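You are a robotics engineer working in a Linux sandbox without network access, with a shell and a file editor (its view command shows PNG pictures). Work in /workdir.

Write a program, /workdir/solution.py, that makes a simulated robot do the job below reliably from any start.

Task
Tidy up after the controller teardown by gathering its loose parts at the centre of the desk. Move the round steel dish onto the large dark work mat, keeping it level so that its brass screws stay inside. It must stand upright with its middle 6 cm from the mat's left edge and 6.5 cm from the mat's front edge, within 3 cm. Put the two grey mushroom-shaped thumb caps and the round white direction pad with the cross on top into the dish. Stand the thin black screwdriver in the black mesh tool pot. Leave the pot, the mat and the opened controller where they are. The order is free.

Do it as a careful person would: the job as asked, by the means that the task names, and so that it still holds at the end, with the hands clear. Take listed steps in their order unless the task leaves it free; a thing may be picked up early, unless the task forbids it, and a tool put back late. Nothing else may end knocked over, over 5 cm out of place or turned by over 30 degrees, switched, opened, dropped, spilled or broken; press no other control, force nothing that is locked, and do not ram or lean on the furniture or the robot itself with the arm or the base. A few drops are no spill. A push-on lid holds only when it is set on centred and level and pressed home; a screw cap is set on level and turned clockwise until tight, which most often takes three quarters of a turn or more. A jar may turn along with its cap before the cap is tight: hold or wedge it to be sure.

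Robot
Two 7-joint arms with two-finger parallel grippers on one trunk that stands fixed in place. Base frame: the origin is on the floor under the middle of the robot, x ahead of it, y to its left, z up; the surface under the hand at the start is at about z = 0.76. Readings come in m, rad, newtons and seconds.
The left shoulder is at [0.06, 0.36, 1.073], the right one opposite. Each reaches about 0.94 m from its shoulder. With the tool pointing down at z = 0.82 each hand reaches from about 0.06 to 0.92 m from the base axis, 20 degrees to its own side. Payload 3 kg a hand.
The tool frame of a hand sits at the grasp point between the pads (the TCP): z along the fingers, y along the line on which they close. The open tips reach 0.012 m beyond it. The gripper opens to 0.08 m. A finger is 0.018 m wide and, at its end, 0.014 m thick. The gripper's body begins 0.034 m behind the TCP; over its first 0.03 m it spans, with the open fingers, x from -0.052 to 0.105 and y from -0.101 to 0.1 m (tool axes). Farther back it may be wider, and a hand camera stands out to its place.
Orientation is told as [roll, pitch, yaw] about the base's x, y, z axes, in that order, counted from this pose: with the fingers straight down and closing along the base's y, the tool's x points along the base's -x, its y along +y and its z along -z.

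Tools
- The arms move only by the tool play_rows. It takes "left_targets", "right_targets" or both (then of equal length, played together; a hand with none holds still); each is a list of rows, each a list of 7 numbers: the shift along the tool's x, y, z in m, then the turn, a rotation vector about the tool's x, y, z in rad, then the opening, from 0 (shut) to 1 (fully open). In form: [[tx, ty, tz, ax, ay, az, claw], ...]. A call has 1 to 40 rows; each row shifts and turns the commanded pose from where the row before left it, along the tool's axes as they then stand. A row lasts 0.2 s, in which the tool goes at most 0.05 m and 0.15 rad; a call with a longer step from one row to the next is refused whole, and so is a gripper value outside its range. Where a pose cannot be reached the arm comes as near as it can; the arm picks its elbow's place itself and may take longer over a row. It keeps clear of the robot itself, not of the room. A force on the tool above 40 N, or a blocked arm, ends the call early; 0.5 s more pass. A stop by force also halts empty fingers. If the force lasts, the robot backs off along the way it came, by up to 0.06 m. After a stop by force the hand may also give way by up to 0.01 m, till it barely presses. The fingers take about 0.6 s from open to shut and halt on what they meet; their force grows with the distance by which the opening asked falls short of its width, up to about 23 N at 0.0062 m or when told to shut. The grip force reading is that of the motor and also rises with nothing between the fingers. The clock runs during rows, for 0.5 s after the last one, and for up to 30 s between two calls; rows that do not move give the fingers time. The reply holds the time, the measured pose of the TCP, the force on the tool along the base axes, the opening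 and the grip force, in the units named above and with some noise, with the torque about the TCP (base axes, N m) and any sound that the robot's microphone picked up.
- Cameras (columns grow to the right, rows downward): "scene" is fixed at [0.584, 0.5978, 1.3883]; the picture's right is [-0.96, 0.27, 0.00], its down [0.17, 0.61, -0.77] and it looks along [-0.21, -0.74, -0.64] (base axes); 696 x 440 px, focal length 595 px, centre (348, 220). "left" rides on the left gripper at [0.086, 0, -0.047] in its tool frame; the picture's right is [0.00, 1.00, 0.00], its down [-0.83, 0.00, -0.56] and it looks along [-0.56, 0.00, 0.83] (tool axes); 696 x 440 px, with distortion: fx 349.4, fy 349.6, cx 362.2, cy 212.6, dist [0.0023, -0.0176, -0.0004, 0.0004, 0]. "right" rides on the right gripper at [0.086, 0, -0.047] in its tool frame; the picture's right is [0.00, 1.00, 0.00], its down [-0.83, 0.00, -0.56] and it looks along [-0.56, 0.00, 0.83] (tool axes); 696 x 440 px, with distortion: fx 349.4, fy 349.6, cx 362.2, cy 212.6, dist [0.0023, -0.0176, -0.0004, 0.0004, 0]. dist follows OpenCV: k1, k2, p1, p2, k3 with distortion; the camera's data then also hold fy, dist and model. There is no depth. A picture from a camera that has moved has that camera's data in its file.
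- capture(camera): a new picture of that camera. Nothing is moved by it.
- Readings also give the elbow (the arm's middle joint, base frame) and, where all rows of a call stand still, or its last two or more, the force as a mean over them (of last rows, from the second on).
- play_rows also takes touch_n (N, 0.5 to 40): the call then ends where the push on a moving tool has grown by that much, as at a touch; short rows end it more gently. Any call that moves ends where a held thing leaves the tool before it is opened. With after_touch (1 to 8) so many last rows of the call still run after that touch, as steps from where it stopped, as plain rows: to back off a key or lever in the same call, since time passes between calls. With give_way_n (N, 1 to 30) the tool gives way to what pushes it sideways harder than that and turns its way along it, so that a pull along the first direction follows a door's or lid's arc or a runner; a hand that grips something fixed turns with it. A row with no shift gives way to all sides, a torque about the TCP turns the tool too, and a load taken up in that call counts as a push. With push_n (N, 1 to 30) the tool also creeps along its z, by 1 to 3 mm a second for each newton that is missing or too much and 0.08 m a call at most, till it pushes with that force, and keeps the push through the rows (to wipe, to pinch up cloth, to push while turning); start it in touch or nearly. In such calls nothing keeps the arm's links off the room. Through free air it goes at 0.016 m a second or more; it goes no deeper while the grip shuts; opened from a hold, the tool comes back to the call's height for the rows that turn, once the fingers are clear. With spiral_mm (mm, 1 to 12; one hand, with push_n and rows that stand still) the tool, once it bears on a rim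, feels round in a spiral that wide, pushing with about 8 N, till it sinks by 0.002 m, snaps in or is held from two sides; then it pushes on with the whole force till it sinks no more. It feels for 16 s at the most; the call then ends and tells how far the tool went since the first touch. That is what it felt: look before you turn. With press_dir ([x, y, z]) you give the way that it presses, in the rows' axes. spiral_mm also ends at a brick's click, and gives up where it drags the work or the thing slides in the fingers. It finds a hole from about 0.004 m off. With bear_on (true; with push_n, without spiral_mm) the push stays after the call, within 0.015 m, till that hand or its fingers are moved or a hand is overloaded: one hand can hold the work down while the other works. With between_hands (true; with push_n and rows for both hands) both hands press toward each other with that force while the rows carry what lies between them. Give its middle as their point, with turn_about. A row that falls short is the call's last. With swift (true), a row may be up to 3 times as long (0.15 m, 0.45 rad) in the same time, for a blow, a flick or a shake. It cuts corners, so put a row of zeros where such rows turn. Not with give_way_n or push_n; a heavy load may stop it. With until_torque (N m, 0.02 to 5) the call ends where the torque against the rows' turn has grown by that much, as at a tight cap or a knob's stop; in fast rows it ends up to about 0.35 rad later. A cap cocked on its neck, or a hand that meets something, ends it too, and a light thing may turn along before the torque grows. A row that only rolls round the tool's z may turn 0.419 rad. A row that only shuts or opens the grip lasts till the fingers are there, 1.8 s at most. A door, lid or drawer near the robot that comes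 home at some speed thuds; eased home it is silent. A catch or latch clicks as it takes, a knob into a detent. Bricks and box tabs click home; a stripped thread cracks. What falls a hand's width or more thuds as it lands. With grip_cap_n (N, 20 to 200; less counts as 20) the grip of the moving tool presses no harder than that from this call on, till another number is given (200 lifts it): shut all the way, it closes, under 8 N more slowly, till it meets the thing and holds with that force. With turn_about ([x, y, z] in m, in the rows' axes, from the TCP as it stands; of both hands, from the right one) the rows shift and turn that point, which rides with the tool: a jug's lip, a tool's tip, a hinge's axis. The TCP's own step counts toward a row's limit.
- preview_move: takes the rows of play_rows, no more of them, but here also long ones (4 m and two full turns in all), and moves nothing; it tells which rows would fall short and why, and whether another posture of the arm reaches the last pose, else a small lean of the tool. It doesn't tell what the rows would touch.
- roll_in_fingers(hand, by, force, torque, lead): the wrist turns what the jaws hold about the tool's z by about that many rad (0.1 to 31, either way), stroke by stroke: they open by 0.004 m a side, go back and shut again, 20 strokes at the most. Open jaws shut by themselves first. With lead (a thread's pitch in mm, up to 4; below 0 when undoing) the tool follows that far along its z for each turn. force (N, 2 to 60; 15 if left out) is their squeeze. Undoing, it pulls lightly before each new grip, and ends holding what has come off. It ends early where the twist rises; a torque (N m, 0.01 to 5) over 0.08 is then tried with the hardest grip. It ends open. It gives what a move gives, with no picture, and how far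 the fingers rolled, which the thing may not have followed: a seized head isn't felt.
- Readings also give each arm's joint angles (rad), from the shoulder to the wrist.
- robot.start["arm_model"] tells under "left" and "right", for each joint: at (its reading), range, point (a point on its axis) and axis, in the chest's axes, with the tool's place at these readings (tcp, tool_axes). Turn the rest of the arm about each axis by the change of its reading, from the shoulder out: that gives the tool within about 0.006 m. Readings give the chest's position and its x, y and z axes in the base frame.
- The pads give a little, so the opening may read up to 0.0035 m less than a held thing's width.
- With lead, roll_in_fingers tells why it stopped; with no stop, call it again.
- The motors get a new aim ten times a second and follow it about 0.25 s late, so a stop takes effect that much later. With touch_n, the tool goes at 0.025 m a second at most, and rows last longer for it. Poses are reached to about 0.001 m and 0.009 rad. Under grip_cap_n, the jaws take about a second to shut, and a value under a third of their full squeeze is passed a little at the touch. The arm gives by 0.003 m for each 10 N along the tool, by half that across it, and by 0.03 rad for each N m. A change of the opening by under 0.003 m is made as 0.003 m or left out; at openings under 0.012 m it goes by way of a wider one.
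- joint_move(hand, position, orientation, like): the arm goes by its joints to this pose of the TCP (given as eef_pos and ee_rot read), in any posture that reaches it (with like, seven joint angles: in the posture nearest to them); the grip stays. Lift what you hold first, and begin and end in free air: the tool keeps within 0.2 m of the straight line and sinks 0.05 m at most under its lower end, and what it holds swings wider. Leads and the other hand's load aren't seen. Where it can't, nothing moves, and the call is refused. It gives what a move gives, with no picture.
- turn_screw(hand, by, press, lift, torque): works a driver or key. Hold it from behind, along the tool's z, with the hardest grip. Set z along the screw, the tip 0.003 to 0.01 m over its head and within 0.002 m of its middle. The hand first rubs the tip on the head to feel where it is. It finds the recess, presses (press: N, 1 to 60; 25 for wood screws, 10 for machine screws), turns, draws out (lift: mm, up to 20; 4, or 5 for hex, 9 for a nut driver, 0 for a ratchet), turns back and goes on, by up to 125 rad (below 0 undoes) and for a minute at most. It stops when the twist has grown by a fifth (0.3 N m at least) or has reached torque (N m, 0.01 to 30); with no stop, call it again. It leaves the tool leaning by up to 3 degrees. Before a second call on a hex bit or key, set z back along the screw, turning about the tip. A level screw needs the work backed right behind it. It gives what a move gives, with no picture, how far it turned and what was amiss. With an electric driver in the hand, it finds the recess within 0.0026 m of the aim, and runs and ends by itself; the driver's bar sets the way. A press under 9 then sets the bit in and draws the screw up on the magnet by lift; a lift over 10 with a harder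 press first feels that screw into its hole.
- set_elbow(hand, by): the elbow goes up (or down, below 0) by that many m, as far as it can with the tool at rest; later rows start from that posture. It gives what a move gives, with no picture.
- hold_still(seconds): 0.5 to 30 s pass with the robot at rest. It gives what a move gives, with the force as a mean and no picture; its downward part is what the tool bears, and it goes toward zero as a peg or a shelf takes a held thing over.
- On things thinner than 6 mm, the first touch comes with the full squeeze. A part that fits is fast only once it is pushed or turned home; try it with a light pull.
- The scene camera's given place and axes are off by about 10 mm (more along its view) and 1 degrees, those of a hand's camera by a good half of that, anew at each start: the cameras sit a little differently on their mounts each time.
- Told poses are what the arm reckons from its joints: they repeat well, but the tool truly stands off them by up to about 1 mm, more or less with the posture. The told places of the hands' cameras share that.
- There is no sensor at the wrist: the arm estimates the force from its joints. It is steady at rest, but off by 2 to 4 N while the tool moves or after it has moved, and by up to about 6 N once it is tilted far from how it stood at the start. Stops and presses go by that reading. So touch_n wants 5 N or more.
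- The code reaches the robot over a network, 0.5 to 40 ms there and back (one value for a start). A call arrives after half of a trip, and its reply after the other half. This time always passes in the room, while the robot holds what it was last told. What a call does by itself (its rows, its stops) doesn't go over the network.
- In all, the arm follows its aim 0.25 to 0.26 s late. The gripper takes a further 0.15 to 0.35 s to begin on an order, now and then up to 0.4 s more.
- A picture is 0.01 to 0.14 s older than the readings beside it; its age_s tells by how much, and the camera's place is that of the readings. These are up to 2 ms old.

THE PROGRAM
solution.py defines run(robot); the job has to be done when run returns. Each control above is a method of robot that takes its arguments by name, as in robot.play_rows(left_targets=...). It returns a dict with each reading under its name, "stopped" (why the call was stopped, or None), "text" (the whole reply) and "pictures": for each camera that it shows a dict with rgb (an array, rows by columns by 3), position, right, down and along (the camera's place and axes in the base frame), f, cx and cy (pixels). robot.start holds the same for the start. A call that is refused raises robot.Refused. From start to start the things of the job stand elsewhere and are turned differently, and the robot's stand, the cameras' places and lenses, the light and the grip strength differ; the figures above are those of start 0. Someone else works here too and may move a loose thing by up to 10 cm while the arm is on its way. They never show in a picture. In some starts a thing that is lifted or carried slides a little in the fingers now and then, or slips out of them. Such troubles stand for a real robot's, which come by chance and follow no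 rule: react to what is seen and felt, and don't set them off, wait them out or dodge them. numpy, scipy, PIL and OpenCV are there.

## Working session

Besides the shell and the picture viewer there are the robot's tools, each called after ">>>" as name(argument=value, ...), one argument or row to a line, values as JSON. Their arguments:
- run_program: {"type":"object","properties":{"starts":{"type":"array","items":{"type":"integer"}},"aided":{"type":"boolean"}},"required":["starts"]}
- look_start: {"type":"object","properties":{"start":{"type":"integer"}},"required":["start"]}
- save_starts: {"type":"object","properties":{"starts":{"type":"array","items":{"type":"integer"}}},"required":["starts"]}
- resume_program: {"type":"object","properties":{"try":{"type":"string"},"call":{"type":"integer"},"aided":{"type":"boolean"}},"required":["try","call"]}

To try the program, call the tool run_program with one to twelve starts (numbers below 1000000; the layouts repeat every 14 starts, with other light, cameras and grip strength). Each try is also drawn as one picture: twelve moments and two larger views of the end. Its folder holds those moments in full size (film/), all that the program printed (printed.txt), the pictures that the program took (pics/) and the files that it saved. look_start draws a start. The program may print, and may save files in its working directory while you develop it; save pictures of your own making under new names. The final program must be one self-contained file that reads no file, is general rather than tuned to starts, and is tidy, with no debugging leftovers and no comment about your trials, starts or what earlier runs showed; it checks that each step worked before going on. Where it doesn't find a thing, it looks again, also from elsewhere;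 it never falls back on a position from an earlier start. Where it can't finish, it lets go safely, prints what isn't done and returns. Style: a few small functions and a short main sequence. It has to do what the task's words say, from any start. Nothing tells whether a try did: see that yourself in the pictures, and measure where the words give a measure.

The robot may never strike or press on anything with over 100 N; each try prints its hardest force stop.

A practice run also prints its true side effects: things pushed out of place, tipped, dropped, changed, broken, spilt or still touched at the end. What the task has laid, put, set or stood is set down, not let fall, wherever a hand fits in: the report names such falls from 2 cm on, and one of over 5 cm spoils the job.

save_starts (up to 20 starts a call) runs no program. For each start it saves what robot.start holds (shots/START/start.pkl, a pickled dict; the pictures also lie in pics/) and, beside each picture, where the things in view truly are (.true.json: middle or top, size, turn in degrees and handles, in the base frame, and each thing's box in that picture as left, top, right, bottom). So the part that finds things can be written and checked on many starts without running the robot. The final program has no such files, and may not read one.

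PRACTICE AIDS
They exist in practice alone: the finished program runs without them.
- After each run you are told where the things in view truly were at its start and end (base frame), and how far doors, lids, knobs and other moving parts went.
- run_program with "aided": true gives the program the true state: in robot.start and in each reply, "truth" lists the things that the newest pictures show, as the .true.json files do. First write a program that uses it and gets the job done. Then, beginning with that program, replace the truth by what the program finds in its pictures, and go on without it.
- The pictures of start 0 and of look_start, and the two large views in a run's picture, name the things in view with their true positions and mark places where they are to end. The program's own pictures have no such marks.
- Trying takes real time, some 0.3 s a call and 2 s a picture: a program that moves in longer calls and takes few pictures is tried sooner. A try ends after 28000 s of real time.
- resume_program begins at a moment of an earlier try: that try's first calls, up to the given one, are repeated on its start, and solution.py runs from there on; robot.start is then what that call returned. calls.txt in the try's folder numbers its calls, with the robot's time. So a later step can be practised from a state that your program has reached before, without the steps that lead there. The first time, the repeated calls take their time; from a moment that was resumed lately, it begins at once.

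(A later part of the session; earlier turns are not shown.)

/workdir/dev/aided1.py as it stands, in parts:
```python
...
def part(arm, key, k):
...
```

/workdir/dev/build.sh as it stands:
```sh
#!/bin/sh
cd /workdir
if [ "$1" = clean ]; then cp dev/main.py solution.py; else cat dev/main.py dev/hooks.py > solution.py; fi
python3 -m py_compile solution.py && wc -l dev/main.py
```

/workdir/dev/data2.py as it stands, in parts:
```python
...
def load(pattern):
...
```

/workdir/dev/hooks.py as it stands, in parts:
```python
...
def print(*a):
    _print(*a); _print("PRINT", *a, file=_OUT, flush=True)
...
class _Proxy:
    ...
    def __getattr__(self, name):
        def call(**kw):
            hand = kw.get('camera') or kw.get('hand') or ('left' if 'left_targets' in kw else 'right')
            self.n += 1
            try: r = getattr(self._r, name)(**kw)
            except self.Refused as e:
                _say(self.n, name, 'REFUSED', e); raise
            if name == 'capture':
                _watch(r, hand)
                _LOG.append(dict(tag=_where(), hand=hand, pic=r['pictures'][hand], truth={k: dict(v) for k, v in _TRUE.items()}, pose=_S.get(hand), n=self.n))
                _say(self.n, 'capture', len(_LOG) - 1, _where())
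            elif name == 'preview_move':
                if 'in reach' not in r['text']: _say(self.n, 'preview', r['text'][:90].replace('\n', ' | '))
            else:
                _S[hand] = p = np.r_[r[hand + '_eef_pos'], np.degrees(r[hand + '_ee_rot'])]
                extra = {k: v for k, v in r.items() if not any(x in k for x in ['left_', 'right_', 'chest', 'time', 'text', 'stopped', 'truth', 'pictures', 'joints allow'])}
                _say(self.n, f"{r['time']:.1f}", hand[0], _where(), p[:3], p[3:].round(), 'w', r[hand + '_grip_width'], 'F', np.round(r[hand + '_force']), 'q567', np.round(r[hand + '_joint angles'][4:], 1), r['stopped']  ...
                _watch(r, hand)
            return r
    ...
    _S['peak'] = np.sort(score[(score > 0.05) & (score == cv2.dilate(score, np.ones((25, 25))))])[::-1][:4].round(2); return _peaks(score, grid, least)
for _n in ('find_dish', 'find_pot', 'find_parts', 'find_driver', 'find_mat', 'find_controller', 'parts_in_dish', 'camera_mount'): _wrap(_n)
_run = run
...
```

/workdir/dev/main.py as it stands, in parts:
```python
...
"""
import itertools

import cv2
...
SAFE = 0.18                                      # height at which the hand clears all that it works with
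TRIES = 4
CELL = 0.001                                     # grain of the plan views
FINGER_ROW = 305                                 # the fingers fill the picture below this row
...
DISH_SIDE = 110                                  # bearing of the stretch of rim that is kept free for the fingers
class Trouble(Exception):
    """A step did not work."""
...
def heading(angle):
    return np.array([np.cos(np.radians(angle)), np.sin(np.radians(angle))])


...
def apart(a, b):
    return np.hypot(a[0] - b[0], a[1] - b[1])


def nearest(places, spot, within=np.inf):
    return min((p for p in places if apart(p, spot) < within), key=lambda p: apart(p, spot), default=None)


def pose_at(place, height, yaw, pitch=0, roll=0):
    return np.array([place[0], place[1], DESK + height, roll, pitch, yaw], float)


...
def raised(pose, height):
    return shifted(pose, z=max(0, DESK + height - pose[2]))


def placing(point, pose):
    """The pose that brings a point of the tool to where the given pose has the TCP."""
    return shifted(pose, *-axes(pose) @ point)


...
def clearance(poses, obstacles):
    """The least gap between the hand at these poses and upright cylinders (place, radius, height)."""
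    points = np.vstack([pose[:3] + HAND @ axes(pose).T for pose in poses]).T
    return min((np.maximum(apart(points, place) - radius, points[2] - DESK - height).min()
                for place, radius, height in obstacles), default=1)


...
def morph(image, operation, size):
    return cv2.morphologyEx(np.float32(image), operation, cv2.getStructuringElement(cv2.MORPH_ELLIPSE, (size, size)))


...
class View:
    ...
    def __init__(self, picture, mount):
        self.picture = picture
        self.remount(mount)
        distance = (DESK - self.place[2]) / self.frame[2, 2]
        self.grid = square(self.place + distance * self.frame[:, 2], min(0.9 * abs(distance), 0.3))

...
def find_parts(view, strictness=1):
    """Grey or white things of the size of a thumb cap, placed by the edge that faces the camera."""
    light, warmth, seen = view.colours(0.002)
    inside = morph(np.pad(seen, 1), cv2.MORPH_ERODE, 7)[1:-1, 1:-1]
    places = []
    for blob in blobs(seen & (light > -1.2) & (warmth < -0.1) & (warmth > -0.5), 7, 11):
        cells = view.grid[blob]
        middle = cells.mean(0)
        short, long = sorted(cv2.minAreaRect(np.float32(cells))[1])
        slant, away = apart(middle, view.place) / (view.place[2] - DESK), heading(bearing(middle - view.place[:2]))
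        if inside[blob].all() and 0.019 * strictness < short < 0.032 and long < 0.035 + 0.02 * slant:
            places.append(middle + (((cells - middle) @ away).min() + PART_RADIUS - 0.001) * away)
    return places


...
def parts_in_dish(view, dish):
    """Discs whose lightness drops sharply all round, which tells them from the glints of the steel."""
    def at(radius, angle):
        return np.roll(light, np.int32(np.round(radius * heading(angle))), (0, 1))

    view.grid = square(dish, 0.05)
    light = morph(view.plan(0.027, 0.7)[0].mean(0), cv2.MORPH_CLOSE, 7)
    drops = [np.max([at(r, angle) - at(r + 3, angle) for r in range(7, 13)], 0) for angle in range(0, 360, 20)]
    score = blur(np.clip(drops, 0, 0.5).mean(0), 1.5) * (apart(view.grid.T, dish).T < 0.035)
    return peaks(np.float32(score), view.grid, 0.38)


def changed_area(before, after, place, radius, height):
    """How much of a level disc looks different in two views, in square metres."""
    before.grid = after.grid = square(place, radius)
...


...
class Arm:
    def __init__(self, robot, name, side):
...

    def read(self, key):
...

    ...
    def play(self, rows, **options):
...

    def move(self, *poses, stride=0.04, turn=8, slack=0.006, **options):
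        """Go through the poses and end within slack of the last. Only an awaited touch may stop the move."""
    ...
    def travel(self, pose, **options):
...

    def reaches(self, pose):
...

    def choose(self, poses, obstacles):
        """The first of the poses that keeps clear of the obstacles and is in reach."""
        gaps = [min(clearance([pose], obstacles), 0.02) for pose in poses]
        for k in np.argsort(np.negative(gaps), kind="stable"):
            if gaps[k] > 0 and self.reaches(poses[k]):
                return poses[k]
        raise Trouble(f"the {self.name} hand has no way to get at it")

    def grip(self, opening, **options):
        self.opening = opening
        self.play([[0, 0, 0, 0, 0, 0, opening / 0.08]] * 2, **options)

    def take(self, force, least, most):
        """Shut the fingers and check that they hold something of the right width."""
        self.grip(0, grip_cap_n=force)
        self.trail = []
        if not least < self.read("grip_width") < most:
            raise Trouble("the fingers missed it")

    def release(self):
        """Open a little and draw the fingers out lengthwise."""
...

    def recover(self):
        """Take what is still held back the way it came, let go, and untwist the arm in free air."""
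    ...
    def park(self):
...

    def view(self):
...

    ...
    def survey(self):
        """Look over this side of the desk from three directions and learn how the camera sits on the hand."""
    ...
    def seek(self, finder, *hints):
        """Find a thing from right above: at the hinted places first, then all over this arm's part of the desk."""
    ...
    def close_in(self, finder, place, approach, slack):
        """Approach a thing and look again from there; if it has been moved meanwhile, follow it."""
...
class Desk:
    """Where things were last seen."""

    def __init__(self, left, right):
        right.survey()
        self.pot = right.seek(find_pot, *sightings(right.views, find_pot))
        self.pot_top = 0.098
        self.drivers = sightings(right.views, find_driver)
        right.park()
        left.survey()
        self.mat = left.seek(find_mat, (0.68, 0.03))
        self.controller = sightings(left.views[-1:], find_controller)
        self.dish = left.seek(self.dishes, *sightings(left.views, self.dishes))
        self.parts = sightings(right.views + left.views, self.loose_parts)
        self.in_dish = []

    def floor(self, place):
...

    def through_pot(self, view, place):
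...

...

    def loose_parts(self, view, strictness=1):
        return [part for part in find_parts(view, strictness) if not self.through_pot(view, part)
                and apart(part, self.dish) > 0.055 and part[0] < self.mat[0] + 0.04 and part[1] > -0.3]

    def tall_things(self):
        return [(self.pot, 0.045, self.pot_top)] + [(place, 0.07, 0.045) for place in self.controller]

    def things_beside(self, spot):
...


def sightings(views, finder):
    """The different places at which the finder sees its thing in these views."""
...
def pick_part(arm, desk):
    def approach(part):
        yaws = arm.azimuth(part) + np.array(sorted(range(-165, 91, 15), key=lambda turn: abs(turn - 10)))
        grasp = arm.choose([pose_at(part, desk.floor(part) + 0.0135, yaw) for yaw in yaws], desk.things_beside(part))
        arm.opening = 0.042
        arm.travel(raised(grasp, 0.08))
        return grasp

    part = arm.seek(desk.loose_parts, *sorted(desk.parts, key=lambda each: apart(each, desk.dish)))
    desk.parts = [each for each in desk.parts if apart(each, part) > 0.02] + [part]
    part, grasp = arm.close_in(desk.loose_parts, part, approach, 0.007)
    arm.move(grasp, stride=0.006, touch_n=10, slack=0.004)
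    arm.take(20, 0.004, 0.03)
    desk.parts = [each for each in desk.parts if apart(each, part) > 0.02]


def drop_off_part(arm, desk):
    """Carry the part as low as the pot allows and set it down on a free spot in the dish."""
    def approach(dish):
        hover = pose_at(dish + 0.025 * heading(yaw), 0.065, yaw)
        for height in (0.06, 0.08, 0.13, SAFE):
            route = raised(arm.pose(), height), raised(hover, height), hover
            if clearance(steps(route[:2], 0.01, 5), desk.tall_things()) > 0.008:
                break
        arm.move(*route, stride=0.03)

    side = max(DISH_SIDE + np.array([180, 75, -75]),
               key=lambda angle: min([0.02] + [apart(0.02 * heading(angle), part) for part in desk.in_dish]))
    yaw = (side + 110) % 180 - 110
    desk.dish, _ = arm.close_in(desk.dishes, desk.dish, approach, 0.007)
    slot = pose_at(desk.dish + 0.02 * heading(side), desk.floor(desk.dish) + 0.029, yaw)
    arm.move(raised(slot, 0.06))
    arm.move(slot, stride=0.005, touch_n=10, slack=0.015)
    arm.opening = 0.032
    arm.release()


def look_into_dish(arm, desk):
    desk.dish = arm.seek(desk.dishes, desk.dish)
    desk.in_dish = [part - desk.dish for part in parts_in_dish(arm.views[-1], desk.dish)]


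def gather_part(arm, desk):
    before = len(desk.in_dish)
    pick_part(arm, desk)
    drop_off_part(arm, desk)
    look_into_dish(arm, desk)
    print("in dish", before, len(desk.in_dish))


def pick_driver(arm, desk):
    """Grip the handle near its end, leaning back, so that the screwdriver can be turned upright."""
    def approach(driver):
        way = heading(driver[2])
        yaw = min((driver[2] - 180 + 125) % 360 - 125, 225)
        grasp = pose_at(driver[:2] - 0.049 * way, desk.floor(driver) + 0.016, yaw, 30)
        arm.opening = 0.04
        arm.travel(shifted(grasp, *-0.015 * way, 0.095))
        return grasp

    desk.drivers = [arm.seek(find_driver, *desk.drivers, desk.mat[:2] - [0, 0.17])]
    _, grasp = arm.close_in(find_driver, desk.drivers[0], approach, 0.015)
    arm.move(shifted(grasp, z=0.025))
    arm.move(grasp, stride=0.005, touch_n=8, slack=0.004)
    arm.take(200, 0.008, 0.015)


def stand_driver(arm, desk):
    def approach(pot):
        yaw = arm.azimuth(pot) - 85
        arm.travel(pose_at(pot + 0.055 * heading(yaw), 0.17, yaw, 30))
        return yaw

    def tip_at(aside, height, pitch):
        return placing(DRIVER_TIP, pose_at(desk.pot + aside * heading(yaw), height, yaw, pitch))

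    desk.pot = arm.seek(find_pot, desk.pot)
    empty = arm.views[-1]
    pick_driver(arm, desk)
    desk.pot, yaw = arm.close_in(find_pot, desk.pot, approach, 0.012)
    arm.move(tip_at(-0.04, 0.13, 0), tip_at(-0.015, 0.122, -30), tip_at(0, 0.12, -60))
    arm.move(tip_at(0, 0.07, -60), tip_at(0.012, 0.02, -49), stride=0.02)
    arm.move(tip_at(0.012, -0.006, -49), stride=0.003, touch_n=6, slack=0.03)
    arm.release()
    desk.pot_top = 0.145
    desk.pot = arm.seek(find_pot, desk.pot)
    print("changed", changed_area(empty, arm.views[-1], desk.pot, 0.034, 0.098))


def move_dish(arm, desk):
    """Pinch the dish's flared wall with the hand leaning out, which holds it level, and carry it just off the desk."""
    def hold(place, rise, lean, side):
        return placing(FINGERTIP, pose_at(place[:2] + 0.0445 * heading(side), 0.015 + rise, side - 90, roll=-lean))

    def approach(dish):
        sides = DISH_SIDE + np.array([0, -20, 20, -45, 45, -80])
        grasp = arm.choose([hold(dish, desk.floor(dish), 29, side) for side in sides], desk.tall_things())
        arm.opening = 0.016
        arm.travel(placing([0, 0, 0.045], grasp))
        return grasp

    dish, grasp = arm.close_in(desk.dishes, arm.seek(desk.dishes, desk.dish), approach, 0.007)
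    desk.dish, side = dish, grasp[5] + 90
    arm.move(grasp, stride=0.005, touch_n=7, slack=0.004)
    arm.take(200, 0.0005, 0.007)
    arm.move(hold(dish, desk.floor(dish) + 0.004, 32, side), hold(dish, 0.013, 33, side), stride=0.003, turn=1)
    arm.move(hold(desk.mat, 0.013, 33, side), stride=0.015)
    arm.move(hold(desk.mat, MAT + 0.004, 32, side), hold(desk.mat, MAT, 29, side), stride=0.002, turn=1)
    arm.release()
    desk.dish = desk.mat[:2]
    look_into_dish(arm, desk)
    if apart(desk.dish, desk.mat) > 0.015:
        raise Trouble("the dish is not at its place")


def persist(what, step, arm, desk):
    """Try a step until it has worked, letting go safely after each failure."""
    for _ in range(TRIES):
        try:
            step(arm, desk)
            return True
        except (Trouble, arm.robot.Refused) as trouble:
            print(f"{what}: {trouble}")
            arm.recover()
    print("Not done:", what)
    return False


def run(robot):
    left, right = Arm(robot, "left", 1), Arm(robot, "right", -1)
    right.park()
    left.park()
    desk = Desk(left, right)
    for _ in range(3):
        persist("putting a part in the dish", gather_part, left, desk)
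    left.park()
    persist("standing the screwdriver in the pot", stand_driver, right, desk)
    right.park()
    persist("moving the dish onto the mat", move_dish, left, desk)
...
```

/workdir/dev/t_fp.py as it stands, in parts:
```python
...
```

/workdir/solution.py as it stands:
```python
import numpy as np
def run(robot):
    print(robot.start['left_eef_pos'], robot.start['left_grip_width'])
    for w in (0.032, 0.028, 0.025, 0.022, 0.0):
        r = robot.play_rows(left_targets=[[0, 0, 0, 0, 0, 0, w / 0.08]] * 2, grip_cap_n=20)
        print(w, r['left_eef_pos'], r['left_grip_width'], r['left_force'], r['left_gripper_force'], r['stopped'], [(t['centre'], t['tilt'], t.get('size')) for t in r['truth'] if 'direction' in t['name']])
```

```bash
cd /workdir && python3 - <<'EOF'
s=open('dev/main.py').read()
def rep(a,b):
    global s
    assert s.count(a)==1,(s.count(a),a)
    s=s.replace(a,b)
rep('''        if inside[blob].all() and 0.019 * strictness < short < 0.032 and long < 0.035 + 0.02 * slant:
''','''        contrast = np.median(np.abs(warmth[morph(blob, cv2.MORPH_DILATE, 13) > blob] - np.median(warmth[blob])))
        if inside[blob].all() and contrast > 0.1 and 0.019 * strictness < short < 0.032 and long < 0.035 + 0.02 * slant:
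''')
rep("view.grid, 0.38)\n\n\ndef changed_area","view.grid, 0.345)\n\n\ndef changed_area")
rep('''    def grip(self, opening, **options):
        self.opening = opening
        self.play([[0, 0, 0, 0, 0, 0, opening / 0.08]] * 2, **options)
''','''    def grip(self, *openings, **options):
        self.opening = openings[-1]
        self.play([[0, 0, 0, 0, 0, 0, opening / 0.08] for opening in (*openings, self.opening)], **options)
''')
rep("self.grip(0, grip_cap_n=force)","self.grip(most, 0, grip_cap_n=force)")
rep('''        gaps = [min(clearance([pose], obstacles), 0.02) for pose in poses]
        for k in np.argsort(np.negative(gaps), kind="stable"):
            if gaps[k] > 0 and self.reaches(poses[k]):
                return poses[k]
''','''        for margin, pose in itertools.product((0.015, 0.002), poses):
            if clearance([pose], obstacles) > margin and self.reaches(pose):
                return pose
''')
a=s.index('    def loose_parts'); b=s.index('    def tall_things')
s=s[:a]+'''    def loose_parts(self, view, strictness=1):
        """Parts outside the dish, on the working area in front of the controller."""
        return [part for part in find_parts(view, strictness) if not self.through_pot(view, part)
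                and apart(part, self.dish) > 0.06 and part[0] < self.mat[0] + 0.04 and part[1] > -0.3]

'''+s[b:]
rep('''        grasp = arm.choose([pose_at(part, desk.floor(part) + 0.0135, yaw) for yaw in yaws], desk.things_beside(part))
        arm.opening = 0.042
        arm.travel(raised(grasp, 0.08))
''','''        grasp = arm.choose([pose_at(part, desk.floor(part) + height, yaw, lean)
                            for lean, height in ((0, 0.0135), (-20, 0.0155)) for yaw in yaws], desk.things_beside(part))
        arm.opening = 0.042
        arm.travel(placing([0, 0, 0.066], grasp))
''')
rep('''    part = arm.seek(desk.loose_parts, *sorted(desk.parts, key=lambda each: apart(each, desk.dish)))
''','''    part = arm.seek(desk.loose_parts, *desk.parts)
''')
rep("self.parts = sightings(right.views + left.views, self.loose_parts)",
    "self.parts = sorted(sightings(right.views + left.views, self.loose_parts), key=lambda part: apart(part, self.dish))")
a=s.index('def gather_part('); b=s.index('def pick_driver')
s=s[:a]+'''def gather_parts(arm, desk):
    look_into_dish(arm, desk)
    while (count := len(desk.in_dish)) < PARTS:
        pick_part(arm, desk)
        drop_off_part(arm, desk)
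        look_into_dish(arm, desk)
        if len(desk.in_dish) <= count:
            raise Trouble("the part is not in the dish")


'''+s[b:]
rep("TRIES = 4\n","PARTS = 3                                        # two thumb caps and the direction pad\nTRIES = 5\n")
rep('''    arm.move(tip_at(0, 0.07, -60), tip_at(0.012, 0.02, -49), stride=0.02)
''','''    arm.move(tip_at(0, 0.075, -60), tip_at(0.012, 0.03, -49), stride=0.02)
''')
rep('''    arm.release()
    desk.pot_top = 0.145
''','''    arm.view()
    arm.release()
    desk.pot_top = 0.145
''')
rep('''    print("changed", changed_area(empty, arm.views[-1], desk.pot, 0.034, 0.098))
''','''    if changed_area(empty, arm.views[-1], desk.pot, 0.034, 0.098) < 0.0001:
        raise Trouble("the screwdriver is not in the pot")
''')
rep('''        sides = DISH_SIDE + np.array([0, -20, 20, -45, 45, -80])
        grasp = arm.choose([hold(dish, desk.floor(dish), 29, side) for side in sides], desk.tall_things())
''','''        sides = sorted(DISH_SIDE + np.array([0, 20, -20, 40, -40, 60]), key=lambda side: -desk.room_in_dish(0.037, side))
        grasp = arm.choose([hold(dish, desk.floor(dish), 29, side) for side in sides], desk.tall_things())
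''')
rep('''    dish, grasp = arm.close_in(desk.dishes, arm.seek(desk.dishes, desk.dish), approach, 0.007)
''','''    look_into_dish(arm, desk)
    dish, grasp = arm.close_in(desk.dishes, desk.dish, approach, 0.007)
''')
rep('''    side = max(DISH_SIDE + np.array([180, 75, -75]),
               key=lambda angle: min([0.02] + [apart(0.02 * heading(angle), part) for part in desk.in_dish]))
''','''    side = max(DISH_SIDE + np.array([180, 75, -75, 0]), key=lambda side: desk.room_in_dish(0.02, side))
''')
rep('''    def tall_things(self):''','''    def room_in_dish(self, radius, side):
        return min([0.024] + [apart(radius * heading(side), part) for part in self.in_dish])

    def tall_things(self):''')
a=s.index('def persist(')
s=s[:a]+'''def persist(what, step, arm, desk):
    """Try a step until it has worked, letting go safely after each failure."""
    for _ in range(TRIES):
        try:
            step(arm, desk)
            return arm.park()
        except (Trouble, arm.robot.Refused) as trouble:
            print(f"Trouble in {what}: {trouble}")
            with contextlib.suppress(Trouble, arm.robot.Refused):
                arm.recover()
    print("Not done:", what)


def run(robot):
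    left, right = Arm(robot, "left", 1), Arm(robot, "right", -1)
    try:
        desk = Desk(left, right)
    except (Trouble, robot.Refused) as trouble:
        return print("Nothing is done, as the survey of the desk failed:", trouble)
    persist("putting the parts in the dish", gather_parts, left, desk)
    persist("standing the screwdriver in the pot", stand_driver, right, desk)
    persist("moving the dish onto the mat", move_dish, left, desk)
'''
rep("import itertools\n","import contextlib\nimport itertools\n")
rep('''    def __init__(self, left, right):
        right.survey()
''','''    def __init__(self, left, right):
        right.park()
        left.park()
        right.survey()
''')
open('dev/main.py','w').write(s)
h=open('dev/hooks.py').read()
h=h.replace("'camera_mount'): _wrap","'camera_mount', 'changed_area'): _wrap").replace("'joints allow'])","'joints allow', 'stops so far'])")
open('dev/hooks.py','w').write(h)
EOF
dev/build.sh; cd dev; python3 t_fp.py '009_*' '008_*'; cat > t_miss.py <<'EOF'
from data2 import *
from main import *
R={}
for pat in sys.argv[1:]:
  for d in load(pat):
    if 'pick_part' not in d['tag']: continue
    T=d['truth']; v=view(d); hover='close_in' in d['tag'] and 'seek' not in d['tag']
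    F=find_parts(v,0.6 if hover else 1); c=v.grid[len(v.grid)//2,len(v.grid)//2]
    for k in('pad','cap0','cap1'):
        if k in T and apart(T[k]['centre'],d['pose'])<0.05 and T[k]['centre'][2]<0.775:
            p=nearest(F,T[k]['centre'],0.02); e=99 if p is None else apart(p,T[k]['centre'])*1000
            R.setdefault((k[:3],hover),[]).append(e)
            if e>5: print(d['run'],d['i'],k,hover,e)
for k,e in R.items(): print(k,len(e),np.mean(e).round(1),np.max(e).round(1))
EOF
python3 t_miss.py '009_*'
```

```text
655 dev/main.py
11
('cap', False) 16 1.4 3.1
('cap', True) 16 1.4 3.1
('pad', False) 10 1.6 2.4
('pad', True) 10 1.8 3.7
```

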